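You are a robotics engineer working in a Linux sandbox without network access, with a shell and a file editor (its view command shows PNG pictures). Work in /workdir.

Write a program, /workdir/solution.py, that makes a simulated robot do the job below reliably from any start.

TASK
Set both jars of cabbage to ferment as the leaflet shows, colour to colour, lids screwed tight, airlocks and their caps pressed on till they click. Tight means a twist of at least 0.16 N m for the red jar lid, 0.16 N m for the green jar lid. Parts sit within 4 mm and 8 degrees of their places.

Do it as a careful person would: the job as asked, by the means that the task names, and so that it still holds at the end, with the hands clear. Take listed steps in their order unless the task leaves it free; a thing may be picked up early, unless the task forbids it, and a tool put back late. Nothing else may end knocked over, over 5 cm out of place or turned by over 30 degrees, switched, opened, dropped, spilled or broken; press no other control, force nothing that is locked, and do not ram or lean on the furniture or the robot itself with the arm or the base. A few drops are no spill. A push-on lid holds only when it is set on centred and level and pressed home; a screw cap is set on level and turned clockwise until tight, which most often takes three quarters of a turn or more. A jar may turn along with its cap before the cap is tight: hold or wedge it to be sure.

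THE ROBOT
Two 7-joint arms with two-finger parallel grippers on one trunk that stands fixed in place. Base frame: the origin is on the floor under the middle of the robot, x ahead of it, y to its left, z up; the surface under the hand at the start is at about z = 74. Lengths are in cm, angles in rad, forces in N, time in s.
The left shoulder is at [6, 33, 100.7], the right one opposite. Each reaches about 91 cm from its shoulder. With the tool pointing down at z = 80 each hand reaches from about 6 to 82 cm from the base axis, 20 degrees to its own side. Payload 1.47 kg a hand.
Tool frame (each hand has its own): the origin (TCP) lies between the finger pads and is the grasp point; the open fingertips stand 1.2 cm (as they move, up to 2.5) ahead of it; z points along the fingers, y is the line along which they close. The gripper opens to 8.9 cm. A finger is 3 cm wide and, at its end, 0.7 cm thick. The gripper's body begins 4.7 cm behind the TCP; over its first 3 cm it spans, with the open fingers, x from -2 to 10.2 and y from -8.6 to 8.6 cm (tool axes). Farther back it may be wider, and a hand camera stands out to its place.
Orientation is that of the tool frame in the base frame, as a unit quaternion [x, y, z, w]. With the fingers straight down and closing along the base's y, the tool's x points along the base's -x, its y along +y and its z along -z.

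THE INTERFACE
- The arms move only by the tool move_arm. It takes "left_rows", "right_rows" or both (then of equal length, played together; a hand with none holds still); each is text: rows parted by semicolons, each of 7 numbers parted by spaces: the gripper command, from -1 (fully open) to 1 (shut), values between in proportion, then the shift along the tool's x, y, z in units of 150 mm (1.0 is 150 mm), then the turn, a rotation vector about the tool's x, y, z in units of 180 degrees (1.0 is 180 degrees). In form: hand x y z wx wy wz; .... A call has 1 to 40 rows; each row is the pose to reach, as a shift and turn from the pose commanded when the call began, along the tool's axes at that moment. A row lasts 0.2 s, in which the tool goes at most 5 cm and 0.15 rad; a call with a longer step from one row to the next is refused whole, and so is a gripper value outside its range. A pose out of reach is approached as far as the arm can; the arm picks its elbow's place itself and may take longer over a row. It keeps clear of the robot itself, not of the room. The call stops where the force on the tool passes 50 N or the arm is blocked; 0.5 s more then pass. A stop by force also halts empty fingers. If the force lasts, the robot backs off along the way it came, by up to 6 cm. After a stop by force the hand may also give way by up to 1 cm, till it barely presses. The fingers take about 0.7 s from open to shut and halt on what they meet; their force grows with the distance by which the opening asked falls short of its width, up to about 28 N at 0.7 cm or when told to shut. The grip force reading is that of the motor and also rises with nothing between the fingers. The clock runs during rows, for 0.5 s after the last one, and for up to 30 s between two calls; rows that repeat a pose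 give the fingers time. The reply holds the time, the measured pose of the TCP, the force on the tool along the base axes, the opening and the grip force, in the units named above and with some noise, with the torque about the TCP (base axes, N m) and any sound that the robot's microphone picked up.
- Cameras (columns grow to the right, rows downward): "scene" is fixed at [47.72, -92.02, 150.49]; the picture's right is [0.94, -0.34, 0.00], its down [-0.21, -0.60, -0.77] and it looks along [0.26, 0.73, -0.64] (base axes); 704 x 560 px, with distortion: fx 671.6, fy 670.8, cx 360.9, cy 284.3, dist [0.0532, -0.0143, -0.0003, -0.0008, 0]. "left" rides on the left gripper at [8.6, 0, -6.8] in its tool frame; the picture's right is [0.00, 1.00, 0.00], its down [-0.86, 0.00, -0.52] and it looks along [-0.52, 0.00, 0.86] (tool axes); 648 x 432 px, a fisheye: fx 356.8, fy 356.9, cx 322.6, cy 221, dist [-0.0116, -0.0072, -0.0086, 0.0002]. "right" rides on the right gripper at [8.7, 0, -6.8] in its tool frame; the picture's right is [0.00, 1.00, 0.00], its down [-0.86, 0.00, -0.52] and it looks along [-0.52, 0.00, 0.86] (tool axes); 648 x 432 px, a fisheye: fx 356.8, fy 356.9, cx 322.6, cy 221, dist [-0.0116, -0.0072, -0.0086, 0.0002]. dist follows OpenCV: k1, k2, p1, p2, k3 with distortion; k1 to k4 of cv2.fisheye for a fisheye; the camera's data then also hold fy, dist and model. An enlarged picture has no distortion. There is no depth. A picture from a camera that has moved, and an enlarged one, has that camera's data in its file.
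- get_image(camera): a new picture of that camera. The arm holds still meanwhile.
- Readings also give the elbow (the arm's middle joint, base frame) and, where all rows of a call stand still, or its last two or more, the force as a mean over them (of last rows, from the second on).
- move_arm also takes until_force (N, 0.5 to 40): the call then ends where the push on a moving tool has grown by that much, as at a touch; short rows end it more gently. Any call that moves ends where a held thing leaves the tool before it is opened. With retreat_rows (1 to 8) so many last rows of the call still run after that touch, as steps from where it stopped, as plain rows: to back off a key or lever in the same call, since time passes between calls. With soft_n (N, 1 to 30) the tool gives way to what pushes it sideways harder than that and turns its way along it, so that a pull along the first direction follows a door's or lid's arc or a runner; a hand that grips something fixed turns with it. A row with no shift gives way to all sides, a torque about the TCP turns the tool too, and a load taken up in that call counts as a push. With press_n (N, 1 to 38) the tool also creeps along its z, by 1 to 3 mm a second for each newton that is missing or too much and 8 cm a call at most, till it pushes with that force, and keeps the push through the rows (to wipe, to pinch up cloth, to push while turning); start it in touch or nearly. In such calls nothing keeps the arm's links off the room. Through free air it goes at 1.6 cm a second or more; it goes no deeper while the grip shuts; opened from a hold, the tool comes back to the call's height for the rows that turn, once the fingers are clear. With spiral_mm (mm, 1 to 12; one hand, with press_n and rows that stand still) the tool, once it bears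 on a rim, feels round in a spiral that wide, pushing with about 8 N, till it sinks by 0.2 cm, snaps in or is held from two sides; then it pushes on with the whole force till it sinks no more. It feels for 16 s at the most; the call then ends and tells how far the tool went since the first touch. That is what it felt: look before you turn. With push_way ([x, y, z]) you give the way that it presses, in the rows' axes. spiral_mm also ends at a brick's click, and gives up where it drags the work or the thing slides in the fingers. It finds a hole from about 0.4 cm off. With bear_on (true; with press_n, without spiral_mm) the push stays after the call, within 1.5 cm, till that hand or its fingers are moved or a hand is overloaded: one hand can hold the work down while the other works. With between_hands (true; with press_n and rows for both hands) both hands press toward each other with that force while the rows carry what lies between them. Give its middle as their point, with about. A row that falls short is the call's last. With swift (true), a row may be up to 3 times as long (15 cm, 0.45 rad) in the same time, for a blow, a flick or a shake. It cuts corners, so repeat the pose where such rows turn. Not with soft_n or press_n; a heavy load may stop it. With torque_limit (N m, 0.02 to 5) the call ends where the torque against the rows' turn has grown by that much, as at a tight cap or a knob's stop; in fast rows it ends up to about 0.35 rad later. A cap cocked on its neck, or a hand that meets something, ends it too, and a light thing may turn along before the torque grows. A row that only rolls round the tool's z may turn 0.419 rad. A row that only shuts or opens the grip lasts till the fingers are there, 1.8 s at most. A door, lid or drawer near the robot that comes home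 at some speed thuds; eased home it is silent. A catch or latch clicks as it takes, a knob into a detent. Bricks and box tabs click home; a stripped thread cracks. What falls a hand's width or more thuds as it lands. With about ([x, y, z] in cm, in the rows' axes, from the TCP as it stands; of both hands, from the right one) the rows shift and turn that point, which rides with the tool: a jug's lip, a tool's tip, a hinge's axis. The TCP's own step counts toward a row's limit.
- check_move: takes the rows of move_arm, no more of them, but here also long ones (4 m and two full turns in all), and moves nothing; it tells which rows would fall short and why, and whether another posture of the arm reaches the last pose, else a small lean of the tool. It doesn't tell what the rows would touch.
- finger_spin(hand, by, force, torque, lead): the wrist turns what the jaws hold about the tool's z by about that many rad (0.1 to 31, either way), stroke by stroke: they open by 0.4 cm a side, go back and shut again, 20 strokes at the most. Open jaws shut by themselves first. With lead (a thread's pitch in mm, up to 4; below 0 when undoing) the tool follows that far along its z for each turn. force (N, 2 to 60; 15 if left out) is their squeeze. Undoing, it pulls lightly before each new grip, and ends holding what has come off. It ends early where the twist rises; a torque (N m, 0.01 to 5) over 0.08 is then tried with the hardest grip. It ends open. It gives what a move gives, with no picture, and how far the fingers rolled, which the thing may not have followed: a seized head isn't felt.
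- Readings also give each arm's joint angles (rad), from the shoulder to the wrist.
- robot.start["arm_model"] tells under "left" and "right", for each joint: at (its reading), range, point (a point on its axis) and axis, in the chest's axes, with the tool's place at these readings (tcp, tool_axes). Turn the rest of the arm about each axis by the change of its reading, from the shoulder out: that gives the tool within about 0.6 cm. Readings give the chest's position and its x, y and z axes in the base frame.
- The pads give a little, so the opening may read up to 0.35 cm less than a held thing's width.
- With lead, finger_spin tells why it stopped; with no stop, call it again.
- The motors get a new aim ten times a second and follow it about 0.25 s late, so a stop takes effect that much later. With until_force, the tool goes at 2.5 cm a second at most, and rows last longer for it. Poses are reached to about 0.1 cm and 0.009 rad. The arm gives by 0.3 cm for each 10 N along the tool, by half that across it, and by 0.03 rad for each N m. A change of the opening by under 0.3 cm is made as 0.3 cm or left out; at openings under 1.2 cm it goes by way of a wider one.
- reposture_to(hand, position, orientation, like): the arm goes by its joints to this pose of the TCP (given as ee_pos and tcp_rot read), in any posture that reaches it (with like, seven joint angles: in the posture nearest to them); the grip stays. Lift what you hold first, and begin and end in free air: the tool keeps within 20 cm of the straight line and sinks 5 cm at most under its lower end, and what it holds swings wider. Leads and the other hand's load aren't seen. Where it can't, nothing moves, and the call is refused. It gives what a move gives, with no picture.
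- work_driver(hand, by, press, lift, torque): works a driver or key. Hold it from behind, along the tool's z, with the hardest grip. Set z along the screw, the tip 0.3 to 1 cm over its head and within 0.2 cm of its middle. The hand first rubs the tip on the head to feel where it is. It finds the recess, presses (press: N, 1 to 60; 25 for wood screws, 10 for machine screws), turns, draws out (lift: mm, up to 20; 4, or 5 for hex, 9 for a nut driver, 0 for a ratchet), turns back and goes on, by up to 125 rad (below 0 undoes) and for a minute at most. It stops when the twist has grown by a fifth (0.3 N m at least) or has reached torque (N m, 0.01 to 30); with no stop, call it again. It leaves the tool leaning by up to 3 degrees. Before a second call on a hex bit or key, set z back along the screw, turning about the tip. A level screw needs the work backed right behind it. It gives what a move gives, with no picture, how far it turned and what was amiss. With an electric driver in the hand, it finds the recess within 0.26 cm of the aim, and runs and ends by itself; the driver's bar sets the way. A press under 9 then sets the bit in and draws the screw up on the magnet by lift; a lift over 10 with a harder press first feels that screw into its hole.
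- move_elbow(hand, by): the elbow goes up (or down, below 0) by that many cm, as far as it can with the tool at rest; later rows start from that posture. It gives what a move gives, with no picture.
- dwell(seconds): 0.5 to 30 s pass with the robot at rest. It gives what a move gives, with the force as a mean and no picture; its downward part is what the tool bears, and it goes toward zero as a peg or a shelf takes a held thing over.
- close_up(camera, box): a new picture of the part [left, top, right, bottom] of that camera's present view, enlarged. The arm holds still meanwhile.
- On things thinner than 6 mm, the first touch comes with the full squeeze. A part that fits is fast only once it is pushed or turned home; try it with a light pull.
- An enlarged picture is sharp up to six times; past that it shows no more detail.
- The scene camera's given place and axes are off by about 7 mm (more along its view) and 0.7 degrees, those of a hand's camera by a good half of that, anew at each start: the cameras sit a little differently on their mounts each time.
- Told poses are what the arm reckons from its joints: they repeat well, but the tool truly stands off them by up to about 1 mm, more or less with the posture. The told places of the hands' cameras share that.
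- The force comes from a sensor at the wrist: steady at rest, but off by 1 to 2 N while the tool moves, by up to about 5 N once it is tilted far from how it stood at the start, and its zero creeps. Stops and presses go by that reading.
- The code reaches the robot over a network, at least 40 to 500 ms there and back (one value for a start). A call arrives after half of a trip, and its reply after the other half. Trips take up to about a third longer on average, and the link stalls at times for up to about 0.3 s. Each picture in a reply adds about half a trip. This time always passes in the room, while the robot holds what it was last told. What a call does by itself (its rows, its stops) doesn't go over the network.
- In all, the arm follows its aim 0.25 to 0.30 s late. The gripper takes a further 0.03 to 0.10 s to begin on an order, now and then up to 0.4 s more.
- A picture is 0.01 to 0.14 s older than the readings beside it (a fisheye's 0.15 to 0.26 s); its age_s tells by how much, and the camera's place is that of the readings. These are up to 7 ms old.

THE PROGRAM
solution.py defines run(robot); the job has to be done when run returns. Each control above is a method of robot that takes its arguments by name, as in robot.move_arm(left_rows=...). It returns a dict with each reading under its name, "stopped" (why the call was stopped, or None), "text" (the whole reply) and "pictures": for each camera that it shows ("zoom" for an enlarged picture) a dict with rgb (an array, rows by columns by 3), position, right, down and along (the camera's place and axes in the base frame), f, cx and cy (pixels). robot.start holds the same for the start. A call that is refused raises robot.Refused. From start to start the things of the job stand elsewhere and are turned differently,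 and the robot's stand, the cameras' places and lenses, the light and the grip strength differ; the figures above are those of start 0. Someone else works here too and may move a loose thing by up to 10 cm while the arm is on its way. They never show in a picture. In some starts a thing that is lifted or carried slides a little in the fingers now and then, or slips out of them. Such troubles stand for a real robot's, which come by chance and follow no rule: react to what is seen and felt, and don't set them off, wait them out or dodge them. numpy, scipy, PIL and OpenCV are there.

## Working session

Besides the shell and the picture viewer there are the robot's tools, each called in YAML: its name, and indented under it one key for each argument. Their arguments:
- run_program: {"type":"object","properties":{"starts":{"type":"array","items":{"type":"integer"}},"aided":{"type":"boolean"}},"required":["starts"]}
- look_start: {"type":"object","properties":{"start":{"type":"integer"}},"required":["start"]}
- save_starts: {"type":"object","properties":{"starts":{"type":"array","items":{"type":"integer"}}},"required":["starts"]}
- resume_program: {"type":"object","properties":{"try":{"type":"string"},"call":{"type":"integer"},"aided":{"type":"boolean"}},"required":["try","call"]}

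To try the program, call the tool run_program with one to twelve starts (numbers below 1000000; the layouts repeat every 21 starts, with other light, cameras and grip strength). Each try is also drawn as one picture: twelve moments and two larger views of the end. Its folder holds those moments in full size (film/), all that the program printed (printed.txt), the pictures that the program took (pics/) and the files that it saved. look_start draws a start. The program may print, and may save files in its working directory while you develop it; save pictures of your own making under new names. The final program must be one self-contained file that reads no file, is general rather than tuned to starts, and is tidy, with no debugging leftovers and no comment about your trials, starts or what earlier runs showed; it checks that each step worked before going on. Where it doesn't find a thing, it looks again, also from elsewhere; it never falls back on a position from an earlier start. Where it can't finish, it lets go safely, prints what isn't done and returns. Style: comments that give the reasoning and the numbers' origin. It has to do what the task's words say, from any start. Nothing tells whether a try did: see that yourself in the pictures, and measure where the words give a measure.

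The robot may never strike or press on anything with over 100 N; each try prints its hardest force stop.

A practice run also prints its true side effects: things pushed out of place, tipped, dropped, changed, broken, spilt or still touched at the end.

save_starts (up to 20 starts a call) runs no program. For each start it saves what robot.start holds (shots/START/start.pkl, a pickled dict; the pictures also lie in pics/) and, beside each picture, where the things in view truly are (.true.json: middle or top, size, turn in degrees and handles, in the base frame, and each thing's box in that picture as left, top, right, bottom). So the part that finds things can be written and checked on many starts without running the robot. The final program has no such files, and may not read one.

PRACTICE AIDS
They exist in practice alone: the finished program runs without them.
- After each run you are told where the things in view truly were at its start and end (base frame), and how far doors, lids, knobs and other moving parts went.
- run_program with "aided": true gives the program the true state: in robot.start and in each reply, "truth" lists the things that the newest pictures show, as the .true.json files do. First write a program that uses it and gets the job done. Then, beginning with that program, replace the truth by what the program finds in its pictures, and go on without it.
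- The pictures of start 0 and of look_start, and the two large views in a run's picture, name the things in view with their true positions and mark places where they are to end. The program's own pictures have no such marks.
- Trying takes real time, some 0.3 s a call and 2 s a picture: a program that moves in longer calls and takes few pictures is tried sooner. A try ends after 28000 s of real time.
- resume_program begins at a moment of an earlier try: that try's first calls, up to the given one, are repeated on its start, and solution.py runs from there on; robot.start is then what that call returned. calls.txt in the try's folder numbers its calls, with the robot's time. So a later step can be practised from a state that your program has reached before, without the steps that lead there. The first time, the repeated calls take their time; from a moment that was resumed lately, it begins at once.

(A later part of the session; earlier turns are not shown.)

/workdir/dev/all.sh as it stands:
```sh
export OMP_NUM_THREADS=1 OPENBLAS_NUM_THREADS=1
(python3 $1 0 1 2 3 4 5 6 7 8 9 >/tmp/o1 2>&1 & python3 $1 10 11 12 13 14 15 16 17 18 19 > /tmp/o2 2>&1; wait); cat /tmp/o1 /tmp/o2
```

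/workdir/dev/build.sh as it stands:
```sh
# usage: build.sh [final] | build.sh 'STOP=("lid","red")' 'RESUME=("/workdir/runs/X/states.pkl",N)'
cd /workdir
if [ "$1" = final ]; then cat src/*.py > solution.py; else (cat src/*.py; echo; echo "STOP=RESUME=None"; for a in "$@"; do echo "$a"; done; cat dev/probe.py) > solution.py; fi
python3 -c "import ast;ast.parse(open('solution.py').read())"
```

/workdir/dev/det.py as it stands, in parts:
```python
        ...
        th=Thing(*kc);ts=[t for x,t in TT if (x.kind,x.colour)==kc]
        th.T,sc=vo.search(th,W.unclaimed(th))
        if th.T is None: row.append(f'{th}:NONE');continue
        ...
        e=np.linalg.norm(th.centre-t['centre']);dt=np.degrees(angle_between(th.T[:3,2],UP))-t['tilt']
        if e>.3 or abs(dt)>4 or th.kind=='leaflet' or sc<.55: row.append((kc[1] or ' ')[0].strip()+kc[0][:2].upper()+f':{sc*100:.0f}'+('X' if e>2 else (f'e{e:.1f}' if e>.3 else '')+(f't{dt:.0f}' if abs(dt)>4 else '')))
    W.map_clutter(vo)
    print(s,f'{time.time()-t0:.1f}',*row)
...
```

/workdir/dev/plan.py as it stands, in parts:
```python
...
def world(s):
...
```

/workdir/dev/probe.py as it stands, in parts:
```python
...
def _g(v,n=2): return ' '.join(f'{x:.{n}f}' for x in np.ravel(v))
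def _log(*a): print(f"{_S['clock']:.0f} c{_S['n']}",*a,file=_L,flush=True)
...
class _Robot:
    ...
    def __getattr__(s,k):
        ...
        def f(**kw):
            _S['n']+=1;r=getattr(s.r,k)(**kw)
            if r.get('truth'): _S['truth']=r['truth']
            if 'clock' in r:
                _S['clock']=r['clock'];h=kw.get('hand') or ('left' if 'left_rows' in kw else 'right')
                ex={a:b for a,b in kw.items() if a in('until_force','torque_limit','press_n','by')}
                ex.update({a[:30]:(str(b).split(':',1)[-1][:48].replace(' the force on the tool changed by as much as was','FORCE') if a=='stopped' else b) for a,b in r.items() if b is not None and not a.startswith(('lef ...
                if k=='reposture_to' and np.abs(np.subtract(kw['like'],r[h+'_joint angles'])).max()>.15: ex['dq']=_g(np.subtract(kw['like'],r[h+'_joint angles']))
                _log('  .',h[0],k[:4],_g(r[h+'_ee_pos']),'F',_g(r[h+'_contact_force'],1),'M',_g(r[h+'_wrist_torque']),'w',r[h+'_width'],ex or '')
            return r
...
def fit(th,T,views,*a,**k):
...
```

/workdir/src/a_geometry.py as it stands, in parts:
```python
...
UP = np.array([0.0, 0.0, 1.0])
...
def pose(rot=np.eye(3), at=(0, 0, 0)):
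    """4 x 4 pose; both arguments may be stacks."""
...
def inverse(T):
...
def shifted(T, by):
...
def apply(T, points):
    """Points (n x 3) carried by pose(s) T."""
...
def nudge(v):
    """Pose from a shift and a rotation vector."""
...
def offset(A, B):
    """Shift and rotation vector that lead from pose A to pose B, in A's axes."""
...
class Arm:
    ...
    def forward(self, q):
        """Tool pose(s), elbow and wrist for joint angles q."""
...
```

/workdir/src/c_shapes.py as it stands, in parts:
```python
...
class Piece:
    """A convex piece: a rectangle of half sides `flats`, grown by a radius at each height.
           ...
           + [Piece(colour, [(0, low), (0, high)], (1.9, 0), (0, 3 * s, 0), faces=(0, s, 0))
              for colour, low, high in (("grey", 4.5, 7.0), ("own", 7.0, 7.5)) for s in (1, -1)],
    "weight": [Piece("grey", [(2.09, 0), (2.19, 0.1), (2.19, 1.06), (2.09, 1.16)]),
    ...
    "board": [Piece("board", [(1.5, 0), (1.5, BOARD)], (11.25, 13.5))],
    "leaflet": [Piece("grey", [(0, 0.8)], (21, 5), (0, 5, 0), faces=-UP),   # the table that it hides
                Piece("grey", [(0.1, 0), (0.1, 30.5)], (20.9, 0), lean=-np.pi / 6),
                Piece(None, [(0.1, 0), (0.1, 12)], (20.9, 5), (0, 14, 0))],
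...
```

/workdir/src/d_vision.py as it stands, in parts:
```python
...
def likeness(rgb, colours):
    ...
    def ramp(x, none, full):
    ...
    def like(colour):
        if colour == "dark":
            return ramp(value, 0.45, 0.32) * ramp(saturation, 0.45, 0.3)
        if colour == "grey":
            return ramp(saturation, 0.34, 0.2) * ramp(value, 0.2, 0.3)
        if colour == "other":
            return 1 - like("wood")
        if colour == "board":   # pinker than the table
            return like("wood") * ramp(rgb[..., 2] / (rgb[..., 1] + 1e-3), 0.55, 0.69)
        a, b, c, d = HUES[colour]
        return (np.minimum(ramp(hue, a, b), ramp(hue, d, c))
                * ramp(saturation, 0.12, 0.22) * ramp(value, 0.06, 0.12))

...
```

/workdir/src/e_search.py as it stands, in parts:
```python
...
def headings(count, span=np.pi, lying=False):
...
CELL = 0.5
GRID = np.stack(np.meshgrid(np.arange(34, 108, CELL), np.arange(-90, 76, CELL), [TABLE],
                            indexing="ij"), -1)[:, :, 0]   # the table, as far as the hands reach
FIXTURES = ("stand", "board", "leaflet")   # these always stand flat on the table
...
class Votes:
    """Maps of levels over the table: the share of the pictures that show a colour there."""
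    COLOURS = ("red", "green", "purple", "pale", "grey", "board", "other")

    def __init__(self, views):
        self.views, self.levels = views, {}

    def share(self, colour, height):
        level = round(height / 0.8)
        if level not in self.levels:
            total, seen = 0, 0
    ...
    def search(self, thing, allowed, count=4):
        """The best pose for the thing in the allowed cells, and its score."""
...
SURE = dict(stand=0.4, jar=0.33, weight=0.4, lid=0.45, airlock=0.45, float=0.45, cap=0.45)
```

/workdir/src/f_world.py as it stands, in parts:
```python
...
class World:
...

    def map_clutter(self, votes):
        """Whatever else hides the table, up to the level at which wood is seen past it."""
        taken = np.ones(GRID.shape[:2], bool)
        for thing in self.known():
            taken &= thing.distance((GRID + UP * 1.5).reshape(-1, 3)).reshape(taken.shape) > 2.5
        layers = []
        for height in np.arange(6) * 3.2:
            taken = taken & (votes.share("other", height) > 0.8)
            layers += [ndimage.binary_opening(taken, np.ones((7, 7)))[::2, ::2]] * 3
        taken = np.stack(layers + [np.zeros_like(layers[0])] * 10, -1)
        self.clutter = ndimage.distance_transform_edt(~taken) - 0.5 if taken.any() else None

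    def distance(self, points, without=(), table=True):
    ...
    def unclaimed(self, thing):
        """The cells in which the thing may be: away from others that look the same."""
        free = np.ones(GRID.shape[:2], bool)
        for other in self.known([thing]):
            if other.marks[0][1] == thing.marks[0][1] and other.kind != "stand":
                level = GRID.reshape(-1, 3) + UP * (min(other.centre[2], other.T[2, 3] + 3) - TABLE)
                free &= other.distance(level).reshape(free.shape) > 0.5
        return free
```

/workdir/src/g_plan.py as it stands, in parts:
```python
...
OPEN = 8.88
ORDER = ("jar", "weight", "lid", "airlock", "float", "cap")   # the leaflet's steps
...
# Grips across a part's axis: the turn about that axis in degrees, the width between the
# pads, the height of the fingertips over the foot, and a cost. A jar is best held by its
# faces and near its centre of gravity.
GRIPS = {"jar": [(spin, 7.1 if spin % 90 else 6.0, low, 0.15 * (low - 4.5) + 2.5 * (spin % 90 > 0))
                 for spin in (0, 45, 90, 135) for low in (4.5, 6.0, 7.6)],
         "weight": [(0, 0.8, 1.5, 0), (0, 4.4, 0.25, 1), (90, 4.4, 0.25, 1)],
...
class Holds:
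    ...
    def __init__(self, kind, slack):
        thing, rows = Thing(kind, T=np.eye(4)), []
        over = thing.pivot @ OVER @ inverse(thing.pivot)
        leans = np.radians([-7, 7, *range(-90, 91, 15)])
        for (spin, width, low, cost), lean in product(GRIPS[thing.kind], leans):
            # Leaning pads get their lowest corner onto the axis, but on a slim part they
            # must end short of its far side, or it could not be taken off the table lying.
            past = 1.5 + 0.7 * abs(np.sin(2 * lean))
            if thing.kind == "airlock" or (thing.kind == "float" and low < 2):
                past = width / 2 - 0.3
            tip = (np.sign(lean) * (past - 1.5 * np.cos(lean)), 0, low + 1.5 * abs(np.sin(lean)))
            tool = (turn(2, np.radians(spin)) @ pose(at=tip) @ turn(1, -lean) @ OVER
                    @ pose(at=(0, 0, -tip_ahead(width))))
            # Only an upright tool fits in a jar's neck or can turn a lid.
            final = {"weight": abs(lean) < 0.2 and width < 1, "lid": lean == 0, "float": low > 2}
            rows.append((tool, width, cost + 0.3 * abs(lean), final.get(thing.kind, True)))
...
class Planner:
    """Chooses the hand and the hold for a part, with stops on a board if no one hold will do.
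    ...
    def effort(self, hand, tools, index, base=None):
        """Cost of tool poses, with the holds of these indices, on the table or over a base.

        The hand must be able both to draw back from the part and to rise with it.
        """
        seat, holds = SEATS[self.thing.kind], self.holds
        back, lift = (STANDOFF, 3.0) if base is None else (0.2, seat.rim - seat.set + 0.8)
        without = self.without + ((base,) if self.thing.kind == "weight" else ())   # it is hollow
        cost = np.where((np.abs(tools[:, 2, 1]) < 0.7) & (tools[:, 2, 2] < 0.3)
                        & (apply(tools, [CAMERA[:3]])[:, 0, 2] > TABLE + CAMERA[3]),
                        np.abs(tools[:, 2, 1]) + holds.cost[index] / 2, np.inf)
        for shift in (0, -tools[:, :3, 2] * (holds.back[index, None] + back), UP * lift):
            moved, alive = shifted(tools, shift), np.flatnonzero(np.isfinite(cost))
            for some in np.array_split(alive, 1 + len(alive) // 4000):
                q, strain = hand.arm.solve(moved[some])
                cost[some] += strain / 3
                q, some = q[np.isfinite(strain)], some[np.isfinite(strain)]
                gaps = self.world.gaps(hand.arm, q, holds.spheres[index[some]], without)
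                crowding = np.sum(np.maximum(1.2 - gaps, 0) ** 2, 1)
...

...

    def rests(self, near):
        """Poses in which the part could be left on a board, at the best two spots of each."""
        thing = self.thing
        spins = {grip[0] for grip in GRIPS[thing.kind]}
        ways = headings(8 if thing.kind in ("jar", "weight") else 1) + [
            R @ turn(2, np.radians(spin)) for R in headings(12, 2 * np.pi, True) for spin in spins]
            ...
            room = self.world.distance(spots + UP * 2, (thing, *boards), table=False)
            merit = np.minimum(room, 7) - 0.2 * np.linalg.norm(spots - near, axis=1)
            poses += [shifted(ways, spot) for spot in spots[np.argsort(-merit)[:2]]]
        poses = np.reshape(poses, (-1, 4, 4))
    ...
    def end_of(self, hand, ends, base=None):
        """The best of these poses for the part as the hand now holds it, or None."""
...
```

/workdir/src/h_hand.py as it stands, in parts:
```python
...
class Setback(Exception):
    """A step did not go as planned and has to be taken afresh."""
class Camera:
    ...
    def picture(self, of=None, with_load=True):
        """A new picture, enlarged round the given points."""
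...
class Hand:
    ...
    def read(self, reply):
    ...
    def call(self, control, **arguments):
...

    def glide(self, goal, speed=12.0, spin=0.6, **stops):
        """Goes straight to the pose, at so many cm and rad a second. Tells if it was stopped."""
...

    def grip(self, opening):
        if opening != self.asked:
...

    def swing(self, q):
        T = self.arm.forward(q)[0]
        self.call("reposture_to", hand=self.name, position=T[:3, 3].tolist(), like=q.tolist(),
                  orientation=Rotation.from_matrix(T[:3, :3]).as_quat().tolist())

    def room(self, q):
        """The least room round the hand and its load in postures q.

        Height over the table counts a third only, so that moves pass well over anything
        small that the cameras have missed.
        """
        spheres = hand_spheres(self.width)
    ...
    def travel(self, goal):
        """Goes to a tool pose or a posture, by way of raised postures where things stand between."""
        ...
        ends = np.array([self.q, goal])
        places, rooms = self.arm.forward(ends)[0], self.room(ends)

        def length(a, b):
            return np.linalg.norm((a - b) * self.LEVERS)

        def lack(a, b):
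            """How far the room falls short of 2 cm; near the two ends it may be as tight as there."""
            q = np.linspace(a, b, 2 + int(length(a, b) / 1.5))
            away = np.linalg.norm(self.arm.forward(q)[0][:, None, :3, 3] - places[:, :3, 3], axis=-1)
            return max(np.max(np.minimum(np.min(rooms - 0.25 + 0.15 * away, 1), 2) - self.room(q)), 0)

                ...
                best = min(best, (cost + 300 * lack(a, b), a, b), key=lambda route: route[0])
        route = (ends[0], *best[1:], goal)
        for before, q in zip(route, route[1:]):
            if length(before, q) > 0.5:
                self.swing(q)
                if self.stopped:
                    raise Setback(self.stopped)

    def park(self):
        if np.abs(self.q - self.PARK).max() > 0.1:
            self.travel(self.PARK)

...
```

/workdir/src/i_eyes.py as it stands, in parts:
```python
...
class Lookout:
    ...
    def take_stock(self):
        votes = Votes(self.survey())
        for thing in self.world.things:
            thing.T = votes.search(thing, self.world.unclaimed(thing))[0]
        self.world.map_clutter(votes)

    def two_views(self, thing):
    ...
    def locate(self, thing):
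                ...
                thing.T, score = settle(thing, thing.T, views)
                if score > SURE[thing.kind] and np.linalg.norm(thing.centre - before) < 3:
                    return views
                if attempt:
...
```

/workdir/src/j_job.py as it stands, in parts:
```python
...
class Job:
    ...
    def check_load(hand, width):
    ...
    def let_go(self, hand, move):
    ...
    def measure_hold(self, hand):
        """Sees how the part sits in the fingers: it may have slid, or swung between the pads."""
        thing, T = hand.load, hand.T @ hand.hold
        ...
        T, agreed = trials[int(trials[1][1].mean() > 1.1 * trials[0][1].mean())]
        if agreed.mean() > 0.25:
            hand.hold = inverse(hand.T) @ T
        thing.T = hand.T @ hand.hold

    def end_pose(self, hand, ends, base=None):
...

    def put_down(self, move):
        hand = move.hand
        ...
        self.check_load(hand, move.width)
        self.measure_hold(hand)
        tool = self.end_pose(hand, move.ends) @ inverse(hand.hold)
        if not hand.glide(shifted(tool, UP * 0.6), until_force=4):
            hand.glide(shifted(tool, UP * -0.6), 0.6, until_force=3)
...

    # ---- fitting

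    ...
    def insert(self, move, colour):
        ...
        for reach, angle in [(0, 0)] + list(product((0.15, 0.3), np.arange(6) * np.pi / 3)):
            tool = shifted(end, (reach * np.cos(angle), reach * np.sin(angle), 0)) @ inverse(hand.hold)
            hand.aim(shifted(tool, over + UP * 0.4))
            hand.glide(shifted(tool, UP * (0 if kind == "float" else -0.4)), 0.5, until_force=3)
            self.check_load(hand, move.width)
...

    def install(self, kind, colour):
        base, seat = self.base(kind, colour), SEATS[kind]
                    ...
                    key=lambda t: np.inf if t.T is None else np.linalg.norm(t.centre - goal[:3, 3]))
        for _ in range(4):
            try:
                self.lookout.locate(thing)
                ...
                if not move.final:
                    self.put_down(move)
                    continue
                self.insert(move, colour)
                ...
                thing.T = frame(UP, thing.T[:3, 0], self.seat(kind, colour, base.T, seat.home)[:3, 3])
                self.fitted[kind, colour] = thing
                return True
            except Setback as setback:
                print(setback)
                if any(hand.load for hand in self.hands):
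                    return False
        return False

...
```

```bash
cd /workdir && python3 - <<'E'
def sub(p,*pairs):
    s=open(p).read()
    for a,b in zip(pairs[::2],pairs[1::2]):
        assert s.count(a)==1,(p,a,s.count(a));s=s.replace(a,b)
    open(p,'w').write(s)
open('dev/ed.py','w').write('''def sub(p,*pairs):
    import glob
    p=glob.glob('/workdir/src/'+p+'_*.py')[0] if len(p)==1 else p
    s=open(p).read()
    for a,b in zip(pairs[::2],pairs[1::2]):
        assert s.count(a)==1,(p,a,s.count(a));s=s.replace(a,b)
    open(p,'w').write(s)
def between(p,a,b,new):
    import glob
    p=glob.glob('/workdir/src/'+p+'_*.py')[0] if len(p)==1 else p
    s=open(p).read();i=s.index(a);j=s.index(b,i) if b else len(s)
    open(p,'w').write(s[:i]+new+s[j:])
''')
exec(open('dev/ed.py').read())
sub('d','''        if colour == "grey":
            return ramp(saturation, 0.34, 0.2) * ramp(value, 0.2, 0.3)
''','''        if colour == "grey":   # cooler than the glare on wood
            return (ramp(saturation, 0.36, 0.24) * ramp(value, 0.2, 0.3)
                    * ramp(rgb[..., 2] / (rgb[..., 0] + 1e-3), 0.7, 0.92))
''')
sub('f','''    def map_clutter(self, votes):
        """Whatever else hides the table, up to the level at which wood is seen past it."""
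''','''    def map_clutter(self, votes, smallest):
        """Whatever else hides the table, up to the level at which wood is seen past it."""
        speck = np.ones((int(smallest / CELL),) * 2)
''','np.ones((7, 7))','speck',
'''        """The cells in which the thing may be: away from others that look the same."""
        free = np.ones(GRID.shape[:2], bool)
''','''        """The cells in which the thing may be: off the clutter and others that look the same."""
        free = self.distance(GRID + UP * 3, self.things) > 0
''')
open('src/f_world.py','a').write('''
    def bears(self, thing):
        """Whether the thing, where it is thought to be, neither floats nor sinks into something."""
        return -0.9 < self.distance(apply(thing.T, thing.points), [thing]).min() < 0.6
''')
sub('i','''        for thing in self.world.things:
            thing.T = votes.search(thing, self.world.unclaimed(thing))[0]
        self.world.map_clutter(votes)
''','''        for kinds, smallest in ((FIXTURES, 10.5), (ORDER, 3.5)):
            for thing in self.world.things:
                if thing.kind in kinds:
                    thing.T = votes.search(thing, self.world.unclaimed(thing))[0]
            self.world.map_clutter(votes, smallest)
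''','''                if score > SURE[thing.kind] and np.linalg.norm(thing.centre - before) < 3:
''','''                if (score > SURE[thing.kind] and np.linalg.norm(thing.centre - before) < 3
                        and self.world.bears(thing)):
''')
sub('g','''0.15 * (low - 4.5) + 2.5 * (spin % 90 > 0))
                 for spin in (0, 45, 90, 135) for low in (4.5, 6.0, 7.6)],''','''2.5 * (spin % 90 > 0))
                 for spin in (0, 45, 90, 135) for low in (3.3, 4.8, 6.2, 7.6)],''','7.1 if spin % 90','7.0 if spin % 90',
'''A jar is best held by its
# faces and near its centre of gravity.''','''A jar is best held by its faces.''',
'''        for shift in (0, -tools''','''        if self.thing.kind == "jar":   # its 5 N act 6 cm over its foot, and would swing it round
            lever = tools @ (inverse(holds.tool[index]) @ [0, 0, 6, 1] - [0, 0, 0.7, 1])[..., None]
            cost += 0.4 * np.maximum(np.linalg.norm(lever[:, :2, 0], axis=1) - 1, 0) ** 3
        for shift in (0, -tools''',
'''    def rests(self, near):
        """Poses in which the part could be left on a board, at the best two spots of each."""
''','''    def rests(self, near, count=2, ways=None):
        """Poses in which the part could be left on a board, at the best few spots of each."""
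''','''        ways = headings(8 if''','''        ways = ways or headings(8 if''','np.argsort(-merit)[:2]','np.argsort(-merit)[:count]','np.minimum(room, 7) - 0.2','np.minimum(room, 9) - 0.2')
between('h','    def glide(','    def grip(','''    def follow(self, poses, **stops):
        """Goes through the poses, one to a row of 0.2 s. Tells whether it was stopped."""
        for first in range(0, len(poses), 40):
            rows = [[1 - 2 * self.asked / OPEN, *offset(self.T, T) / ([15] * 3 + [np.pi] * 3)]
                    for T in poses[first:first + 40]]
            text = ";".join(" ".join(f"{value:.5f}" for value in row) for row in rows)
            self.call("move_arm", **{f"{self.name}_rows": text}, **stops)
            if self.stopped:
                return True
        return False

    def glide(self, goal, speed=10.0, spin=0.6, **stops):
        """Goes straight to the pose, at so many cm and rad a second."""
        way = offset(self.T, goal)
        seconds = max(np.linalg.norm(way[:3]) / speed, np.linalg.norm(way[3:]) / spin)
        count = int(np.clip(np.ceil(seconds / 0.2), 1, 40))
        return self.follow([self.T @ nudge(way * (k + 1) / count) for k in range(count)], **stops)

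    def aim(self, T):
        """Brings the held part to a pose near by, and corrects what the arm falls short."""
        for _ in range(3):
            self.glide(T @ inverse(self.hold), 6)
            if np.linalg.norm((self.T @ self.hold - T)[:2, 3]) < 0.07:
                break

''')
sub('h','''            """How far the room falls short of 2 cm; near the two ends it may be as tight as there."""''','''            """How far the room falls short; near the two ends it may be as tight as there."""''',
'''np.min(rooms - 0.25 + 0.15 * away, 1), 2) - self.room(q)), 0)''','''np.min(rooms - 0.25 + 0.15 * away, 1), wanted) - self.room(q)), 0)''',
'''        places, rooms = self.arm.forward(ends)[0], self.room(ends)
''','''        places, rooms = self.arm.forward(ends)[0], self.room(ends)
        way = offset(*places)
        short = np.linalg.norm(way[:3]) < 22 and np.linalg.norm(way[3:]) < 0.3
        wanted = 1.2 if short else 3.5 if self.load else 2.5
''')
between('h','        route = (ends[0], *best[1:], goal)','    def park(','''        route = (ends[0], *best[1:], goal)
        steps = [np.linspace(a, b, 2 + int(max(length(a, b) / 2, np.abs(a - b).sum() / 0.14)))[1:]
                 for a, b in zip(route, route[1:]) if length(a, b) > 0.01]
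        for postures in [np.vstack(steps)] if short and steps else steps:
            if short or not self.swing(postures[-1]):
                self.follow(self.arm.forward(postures)[0])
            if self.stopped:
                raise Setback(self.stopped)

''')
between('h','    def swing(','    def room(','''    def swing(self, q):
        """Goes by the joints, which is quick and sets the elbow upright again, if the arm will."""
        T = self.arm.forward(q)[0]
        try:
            self.call("reposture_to", hand=self.name, position=T[:3, 3].tolist(), like=q.tolist(),
                      orientation=Rotation.from_matrix(T[:3, :3]).as_quat().tolist())
        except Setback:
            return False
        return True

''')
between('j','    def put_down(','    # ---- fitting','''    def put_down(self, move, ends):
        """Leaves the held part at one of these poses, or failing that anywhere on a board."""
        hand, thing = move.hand, move.hand.load
        planner = Planner(self.world, self.hands, thing)

        def best_end():
            as_held = list(np.array(headings(12, 2 * np.pi)) @ pose((hand.T @ hand.hold)[:3, :3]))
            for poses in (ends, *(planner.rests(hand.T[:3, 3], 4, ways) for ways in (None, as_held))):
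                end = planner.end_of(hand, poses)
                if end is not None:
                    return end @ inverse(hand.hold)
            raise Setback(f"there is no place for the {thing}")

        for _ in range(2):
            tool = best_end()
            end = tool @ hand.hold
            hand.travel(shifted(tool, UP * 3))
            self.check_load(hand, move.width)
            if not self.measure_hold(hand):
                break
        tool = end @ inverse(hand.hold)
        if not hand.glide(shifted(tool, UP * 0.6), until_force=4):
            hand.glide(shifted(tool, UP * -0.8), 0.6, until_force=3)
        self.let_go(hand, move)

''')
sub('j','''        """Sees how the part sits in the fingers: it may have slid, or swung between the pads."""''','''        """Sees how the part sits in the fingers. Tells whether it has slid or swung by much."""''',
'''        if agreed.mean() > 0.25:
            hand.hold = inverse(hand.T) @ T
        thing.T = hand.T @ hand.hold
''','''        before = hand.hold
        if agreed.mean() > 0.25:
            hand.hold = inverse(hand.T) @ T
        thing.T, change = hand.T @ hand.hold, offset(before, hand.hold)
        return np.linalg.norm(change[:3]) > 0.7 or np.linalg.norm(change[3:]) > 0.1
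''','''        self.measure_hold(hand)
        hand.travel(shifted(end, over + UP * 0.8) @ inverse(hand.hold))
''','''        if self.measure_hold(hand):
            raise Setback(f"the {thing} has slid in the fingers")
        hand.travel(shifted(end, over + UP * 0.8) @ inverse(hand.hold))
''','''            tool = shifted(end, (reach * np.cos(angle), reach * np.sin(angle), 0)) @ inverse(hand.hold)
            hand.aim(shifted(tool, over + UP * 0.4))
''','''            tried = shifted(end, (reach * np.cos(angle), reach * np.sin(angle), 0))
            tool = tried @ inverse(hand.hold)
            hand.aim(shifted(tried, over + UP * 0.4))
''','''                    self.put_down(move)
''','''                    self.put_down(move, move.ends)
''','''                if any(hand.load for hand in self.hands):
                    return False
''','''                if any(hand.load for hand in self.hands):
                    self.put_down(move, move.ends[:0])
''','''                self.fitted[kind, colour] = thing
''','''                self.confirm(move.hand, thing)
                self.fitted[kind, colour] = thing
''','''    def install(''','''    def confirm(self, hand, thing):
        view = hand.camera.picture(apply(thing.T, thing.points))
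        fit(thing, thing.T, [view], (0.5, 0.3, 0.2, 0.12), (0.2, 0.2, 0.5, 0.03, 0.03, 1))

    def install(''','for _ in range(4):\n            try','for _ in range(5):\n            try')
sub('dev/probe.py','''            _S['n']+=1;r=getattr(s.r,k)(**kw)
''','''            try: r=getattr(s.r,k)(**kw);_S['n']+=1
            except s.Refused as e: _log('REFUSED',k,{a:_g(b) for a,b in kw.items() if a in('like','position')});raise
''','''ex={a:b for a,b in kw.items() if a in(''','''ex={a[:2]:b for a,b in kw.items() if a in(''',"r[h+'_width'],ex or '')","r[h+'_width'],*[f'{a}={b}' for a,b in ex.items()])")
sub('dev/det.py',"        th.T,sc=vo.search","        if kc==('jar','red'): W.map_clutter(vo,10.5)\n        th.T,sc=vo.search","W.map_clutter(vo)","W.map_clutter(vo,3.5)","or th.kind=='leaflet' or sc<.55","or sc<.45 or not W.bears(th)")
E
bash dev/all.sh dev/det.py | tr '\n' '|'; bash dev/all.sh dev/plan.py 2>&1 | grep -o "^[0-9]* \|[a-zA-Z]*J:[^ ]*\|[^ ]*NONE\|.*Error.*" | tr '\n' ' '; bash dev/build.sh
```

```text
0 18.2|1 17.4|2 17.1 LE:33X rJA:44e0.6t8|3 18.9|4 17.7 rJA:51e0.7t6|5 16.2|6 16.5 LE:22X|7 19.8|8 21.4 BO:58e0.3|9 22.8 rJA:53e0.4|10 21.5|11 21.4 gJA:35e0.9|12 16.0 LE:11X|13 20.2|14 19.9|15 18.8 rJA:43|16 19.3 rJA:52t5 gJA:81e0.4|17 18.4 LE:30X rJA:42e0.6t8|18 18.4 rJA:40e0.5t6|19 19.9|0  1  2  3  rJ:l45/135[20]r30/60 gJ:l30/-30w7.0 4  gJ:r30/120[12]r30/60 5  6  7  8  9  10  11  rJ:l30/60w7.0 gJ:r60/150w7.0[54]r15/75w7.0r0/0 12  13  14  gJ:r30/120[11]r30/60 15  gJ:r15/105[6]l30/-60 16  gJ:r0/-90w7.0[13]r15/75w7.0r0/0 17  18  gJ:r60/150w7.0[21]r30/-60w7.0 19  
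```

```bash
cd /workdir && python3 - <<'E'
exec(open('dev/ed.py').read())
sub('d','''        if colour == "grey":   # cooler than the glare on wood
            return (ramp(saturation, 0.36, 0.24) * ramp(value, 0.2, 0.3)
                    * ramp(rgb[..., 2] / (rgb[..., 0] + 1e-3), 0.7, 0.92))
''','''        if colour == "paper":
            return ramp(saturation, 0.34, 0.2) * ramp(value, 0.2, 0.3)
        if colour == "grey":   # cooler than the glare on wood
            return like("paper") * ramp(rgb[..., 2] / (rgb[..., 0] + 1e-3), 0.7, 0.9)
''')
sub('c','(("grey", 4.5','(("paper", 4.5','Piece("grey", [(0, 0.8)]','Piece("paper", [(0, 0.8)]','Piece("grey", [(0.1, 0), (0.1, 30.5)]','Piece("paper", [(0.1, 0), (0.1, 30.5)]')
sub('e','"grey", "board"','"grey", "paper", "board"')
sub('g','(3.3, 4.8, 6.2, 7.6)','np.arange(2.7, 7.7, 0.7)','past = 1.5 + 0.7 * abs(np.sin(2 * lean))','past = 1.5 + 0.7 * abs(np.sin(2 * lean)) * (thing.kind != "jar")')
E
bash dev/all.sh dev/det.py | tr '\n' '|'; bash dev/all.sh dev/plan.py 2>&1 | grep -o "^[0-9]* [0-9]*s\|[a-zA-Z]*J:[^ ]*\|[^ ]*NONE\|.*Error.*" | tr '\n' ' '; bash dev/build.sh
```

```text
0 21.3 gJA:50e0.4t6|1 19.9|2 21.6 rJA:45e0.6t8|3 23.4|4 21.8 rJA:50e0.7t7|5 20.3|6 19.3|7 23.6|8 23.2 BO:58e0.3|9 26.0|10 23.6|11 24.3 gJA:38e0.9|12 21.1|13 23.7|14 23.7|15 22.1 rJA:44|16 23.0 rJA:51t5 gJA:78e0.4|17 19.7 rJA:43e0.6t8|18 21.9 rJA:43e0.7t11|19 24.5|0 4s 1 2s 2 6s 3 8s rJ:l45/135[7]r45/-45 gJ:l30/30w7.0 4 3s gJ:r30/120[11]r30/60 5 1s 6 2s 7 1s 8 3s 9 4s 10 3s 11 8s rJ:l30/60w7.0 gJ:r45/135w7.0[25]r30/-60w7.0r0/0 12 2s 13 2s 14 3s gJ:r30/120[11]r45/-45 15 10s gJ:r15/105l45/-45 16 8s gJ:r30/-60w7.0[7]r0/0 17 5s 18 8s gJ:r30/120w7.0[11]r30/60w7.0 19 4s 
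```

run_program:
  starts: [5,7,3,11]
  aided: true

```text
start 5: the program ran to its end; ended at 402 s after 164 calls; force stops 0; side effects: none; picture: runs/014_start5/film.png
truly, at the start (base frame, cm): jar stand middle [64.3, -12.9, 75.6], turned -98.0 degrees; red cabbage jar middle [58.0, 9.3, 82.4], turned -151.0 degrees; glass weight middle [49.7, 5.9, 76.3], turned 0.0 degrees; airlock float middle [63.9, 19.6, 77.5], turned -94.0 degrees; white cabbage jar middle [49.1, -48.3, 82.4], turned -136.0 degrees; glass weight middle [44.8, -23.9, 75.5], turned -76.0 degrees; airlock float middle [61.0, -40.9, 77.5], turned -90.0 degrees; red jar lid middle [61.0, -47.3, 76.9], turned -103.0 degrees; red airlock middle [85.4, 30.2, 75.6], turned 76.0 degrees; red airlock cap middle [74.9, -53.8, 75.6], turned 115.0 degrees; green jar lid middle [48.4, -3.5, 75.3], turned -179.0 degrees; green airlock middle [67.1, -57.7, 75.6], turned -161.0 degrees; green airlock cap middle [56.4, 26.9, 76.3], turned -147.0 degrees; fermenting set right board middle [60.0, -40.9, 74.8], turned -90.0 degrees; fermenting set left board middle [62.9, 19.7, 74.8], turned -94.0 degrees
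truly, at the end (base frame, cm): jar stand middle [64.3, -12.9, 75.6], turned -98.0 degrees; red cabbage jar middle [65.2, -6.7, 82.0], turned -100.0 degrees; glass weight middle [65.2, -6.7, 87.0], turned 67.0 degrees; airlock float middle [63.9, 19.6, 77.5], turned -94.0 degrees; white cabbage jar middle [63.4, -18.9, 82.0], turned -98.0 degrees; glass weight middle [63.4, -18.8, 87.0], turned -128.0 degrees; airlock float middle [61.0, -40.9, 77.5], turned -90.0 degrees; red jar lid middle [65.2, -6.7, 88.8], turned -44.0 degrees; red airlock middle [85.4, 30.2, 75.6], turned 76.0 degrees; red airlock cap middle [74.9, -53.8, 75.6], turned 115.0 degrees; green jar lid middle [48.2, -3.9, 75.3], turned -179.0 degrees; green airlock middle [67.1, -57.7, 75.6], turned -161.0 degrees; green airlock cap middle [56.4, 26.9, 76.3], turned -147.0 degrees; fermenting set right board middle [60.0, -40.9, 74.8], turned -90.0 degrees; folded green t-shirt middle [59.1, -76.9, 79.2], turned -90.0 degrees; folded red t-shirt middle [60.0, -77.1, 75.0], turned -91.0 degrees
stopped (right hand): the held thing left the tool; the commanded pose is now the measured one
~~~~~~~^^^^^^^^^^^^^^
  File "solution.py", line 1550, in _inst
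    _checkpoint(j,kind,colour);return _install(j,kind,colour)
                                      ~~~~~~~~^^^^^^^^^^^^^^^
  File "solution.py", line 1464, in install
    self.put_down(move, move.ends[:0])
    ~~~~~~~~~~~~~^^^^^^^^^^^^^^^^^^^^^
  File "solution.py", line 1337, in put_down
    self.check_load(hand, move.width)
    ~~~~~~~~~~~~~~~^^^^^^^^^^^^^^^^^^
  File "solution.py", line 1292, in check_load
    raise Setback(f"the {thing} slipped out of the fingers")
<run_path>.Setback: the green lid slipped out of the fingers

start 7: the program ran to its end; ended at 558 s after 261 calls; force stops 1, the hardest at 72 N; side effects: kraut red lock is still touched; picture: runs/014_start7/film.png
truly, at the start (base frame, cm): jar stand middle [65.9, 6.1, 75.6], turned -86.0 degrees; red cabbage jar middle [82.1, 41.9, 80.8], turned 124.0 degrees; glass weight middle [71.4, 44.7, 77.1], turned 69.0 degrees; airlock float middle [64.5, 35.5, 77.5], turned -90.0 degrees; white cabbage jar middle [67.8, -16.0, 82.4], turned -45.0 degrees; glass weight middle [66.1, -33.1, 77.1], turned 137.0 degrees; airlock float middle [63.1, -27.3, 77.5], turned -88.0 degrees; red jar lid middle [48.1, -15.5, 76.4], turned 169.0 degrees; red airlock middle [43.3, 28.4, 75.6], turned 143.0 degrees; red airlock cap middle [68.8, -41.3, 75.6], turned -13.0 degrees; green jar lid middle [49.6, 14.5, 75.3], turned 144.0 degrees; green airlock middle [83.7, -34.3, 75.6], turned -88.0 degrees; green airlock cap middle [64.9, 47.8, 76.3], turned 104.0 degrees; folded green t-shirt middle [59.1, -61.9, 79.2], turned -90.0 degrees; folded grey t-shirt middle [59.7, -62.5, 77.1], turned -89.0 degrees; folded red t-shirt middle [60.0, -62.0, 75.0], turned -91.0 degrees
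truly, at the end (base frame, cm): jar stand middle [65.7, 6.1, 75.6], turned -89.0 degrees; red cabbage jar middle [62.5, 28.5, 82.8], turned 107.0 degrees; glass weight middle [62.5, 28.5, 87.8], turned 32.0 degrees; airlock float middle [64.5, 35.5, 77.5], turned -90.0 degrees; white cabbage jar middle [65.8, -0.2, 82.0], turned -88.0 degrees; glass weight middle [65.9, -0.2, 87.0], turned -178.0 degrees; airlock float middle [63.1, -27.3, 77.5], turned -88.0 degrees; red jar lid middle [62.5, 28.5, 89.6], turned -148.0 degrees; red airlock middle [62.5, 28.5, 93.4], turned 158.0 degrees; red airlock cap middle [68.8, -41.3, 75.6], turned -13.0 degrees; green jar lid middle [65.8, -0.2, 88.8], turned 126.0 degrees; green airlock middle [83.7, -34.3, 75.6], turned -88.0 degrees; green airlock cap middle [64.9, 47.8, 76.3], turned 104.0 degrees; fermenting set left board middle [63.5, 35.5, 74.8], turned -90.0 degrees; fermenting set leaflet middle [93.5, 9.0, 87.3], turned -81.0 degrees
the red airlock did not click
the red airlock did not click
stopped (left hand): the held thing left the tool; the commanded pose is now the measured one
the red lid is not where it was
(j,kind,colour);return _install(j,kind,colour)
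                                      ~~~~~~~~^^^^^^^^^^^^^^^
  File "solution.py", line 1464, in install
    self.put_down(move, move.ends[:0])
    ~~~~~~~~~~~~~^^^^^^^^^^^^^^^^^^^^^
  File "solution.py", line 1336, in put_down
    hand.travel(shifted(tool, UP * 3))
    ~~~~~~~~~~~^^^^^^^^^^^^^^^^^^^^^^^
  File "solution.py", line 1114, in travel
    raise Setback(self.stopped)
<run_path>.Setback: stopped (left hand): the force on the tool passed its limit at 72 N (the readings are from after the stop); the commanded pose is now the measured one

start 3: the program ran to its end; ended at 361 s after 151 calls; force stops 0; side effects: none; picture: runs/014_start3/film.png
truly, at the start (base frame, cm): jar stand middle [68.5, 1.0, 75.6], turned -90.0 degrees; red cabbage jar middle [94.3, 33.2, 77.0], turned -80.0 degrees; glass weight middle [74.8, 22.4, 77.1], turned -56.0 degrees; airlock float middle [69.5, 30.5, 77.5], turned -90.0 degrees; white cabbage jar middle [79.9, 6.8, 80.8], turned 103.0 degrees; glass weight middle [57.3, -6.0, 75.5], turned 108.0 degrees; airlock float middle [67.4, -29.7, 77.5], turned -99.0 degrees; red jar lid middle [64.9, -17.5, 76.9], turned 71.0 degrees; red airlock middle [53.2, 7.9, 75.6], turned 149.0 degrees; red airlock cap middle [49.7, -32.6, 75.7], turned 69.0 degrees; green jar lid middle [70.2, 39.7, 76.9], turned 85.0 degrees; green airlock middle [80.3, -3.4, 75.6], turned -105.0 degrees; green airlock cap middle [55.0, 34.3, 76.3], turned 29.0 degrees; fermenting set right board middle [66.5, -29.5, 74.8], turned -99.0 degrees; fermenting set leaflet middle [96.6, -2.0, 87.3], turned -91.0 degrees
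truly, at the end (base frame, cm): jar stand middle [68.5, 1.0, 75.6], turned -90.0 degrees; red cabbage jar middle [68.6, 7.1, 82.0], turned -90.0 degrees; glass weight middle [68.5, 7.2, 87.0], turned -59.0 degrees; airlock float middle [69.5, 30.5, 77.5], turned -90.0 degrees; white cabbage jar middle [68.4, -5.2, 82.0], turned 90.0 degrees; glass weight middle [51.1, 1.1, 75.4], turned 146.0 degrees; airlock float middle [67.4, -29.7, 77.5], turned -99.0 degrees; red jar lid middle [64.9, -17.5, 76.9], turned 71.0 degrees; red airlock middle [53.2, 7.9, 75.6], turned 149.0 degrees; red airlock cap middle [49.7, -32.6, 75.7], turned 69.0 degrees; green jar lid middle [70.2, 39.7, 76.9], turned 85.0 degrees; green airlock middle [80.3, -3.4, 75.6], turned -105.0 degrees; green airlock cap middle [55.0, 34.3, 76.3], turned 29.0 degrees; fermenting set right board middle [66.5, -29.5, 74.8], turned -99.0 degrees; folded green t-shirt middle [64.1, -66.8, 79.2], turned -90.0 degrees; folded red t-shirt middle [65.0, -67.0, 75.0], turned -91.0 degrees
the weight has moved
stopped (right hand): the held thing left the tool; the commanded pose is now the measured one
~~~~~~~~~~^^^^^^^^^^^^^^
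  File "solution.py", line 1550, in _inst
    _checkpoint(j,kind,colour);return _install(j,kind,colour)
                                      ~~~~~~~~^^^^^^^^^^^^^^^
  File "solution.py", line 1464, in install
    self.put_down(move, move.ends[:0])
    ~~~~~~~~~~~~~^^^^^^^^^^^^^^^^^^^^^
  File "solution.py", line 1337, in put_down
    self.check_load(hand, move.width)
    ~~~~~~~~~~~~~~~^^^^^^^^^^^^^^^^^^
  File "solution.py", line 1292, in check_load
    raise Setback(f"the {thing} slipped out of the fingers")
<run_path>.Setback: the weight slipped out of the fingers

start 11: the program ran to its end; ended at 635 s after 320 calls; force stops 0; side effects: none; picture: runs/014_start11/film.png
truly, at the start (base frame, cm): jar stand middle [65.8, -10.3, 75.6], turned -94.0 degrees; red cabbage jar middle [58.2, 44.7, 77.5], turned 1.0 degrees; glass weight middle [57.2, 8.5, 77.1], turned 41.0 degrees; airlock float middle [62.1, 20.3, 77.5], turned -90.0 degrees; white cabbage jar middle [72.0, -63.3, 77.5], turned -6.0 degrees; glass weight middle [57.0, -52.3, 77.1], turned 37.0 degrees; airlock float middle [60.8, -40.3, 77.5], turned -87.0 degrees; red jar lid middle [69.0, -33.2, 76.9], turned -51.0 degrees; red airlock middle [82.7, 26.0, 75.6], turned -58.0 degrees; red airlock cap middle [47.6, -18.4, 74.7], turned 19.0 degrees; green jar lid middle [45.6, 9.6, 76.4], turned -148.0 degrees; green airlock middle [64.7, -60.5, 75.6], turned 93.0 degrees; green airlock cap middle [43.8, 24.3, 74.7], turned -79.0 degrees; fermenting set right board middle [59.8, -40.3, 74.8], turned -87.0 degrees; fermenting set left board middle [61.1, 20.3, 74.8], turned -90.0 degrees
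truly, at the end (base frame, cm): jar stand middle [65.8, -10.2, 75.6], turned -93.0 degrees; red cabbage jar middle [66.2, -4.1, 82.0], turned -93.0 degrees; glass weight middle [57.0, 13.4, 77.1], turned 45.0 degrees; airlock float middle [62.1, 20.3, 77.5], turned -90.0 degrees; white cabbage jar middle [65.1, -16.4, 82.0], turned -95.0 degrees; glass weight middle [66.1, -4.2, 87.0], turned 42.0 degrees; airlock float middle [60.8, -40.3, 77.5], turned -87.0 degrees; red jar lid middle [69.0, -33.2, 76.9], turned -51.0 degrees; red airlock middle [82.7, 26.0, 75.6], turned -58.0 degrees; red airlock cap middle [47.6, -18.4, 74.7], turned 19.0 degrees; green jar lid middle [45.6, 9.6, 76.4], turned -148.0 degrees; green airlock middle [64.7, -60.5, 75.6], turned 93.0 degrees; green airlock cap middle [43.8, 24.3, 74.7], turned -79.0 degrees; fermenting set left board middle [61.1, 20.3, 74.8], turned -90.0 degrees; fermenting set leaflet middle [95.3, -8.3, 87.3], turned -101.0 degrees
the green jar is not where it was
the green jar is not where it was
the weight has moved
the green jar is not where it was
the weight does not go onto the green jar
```

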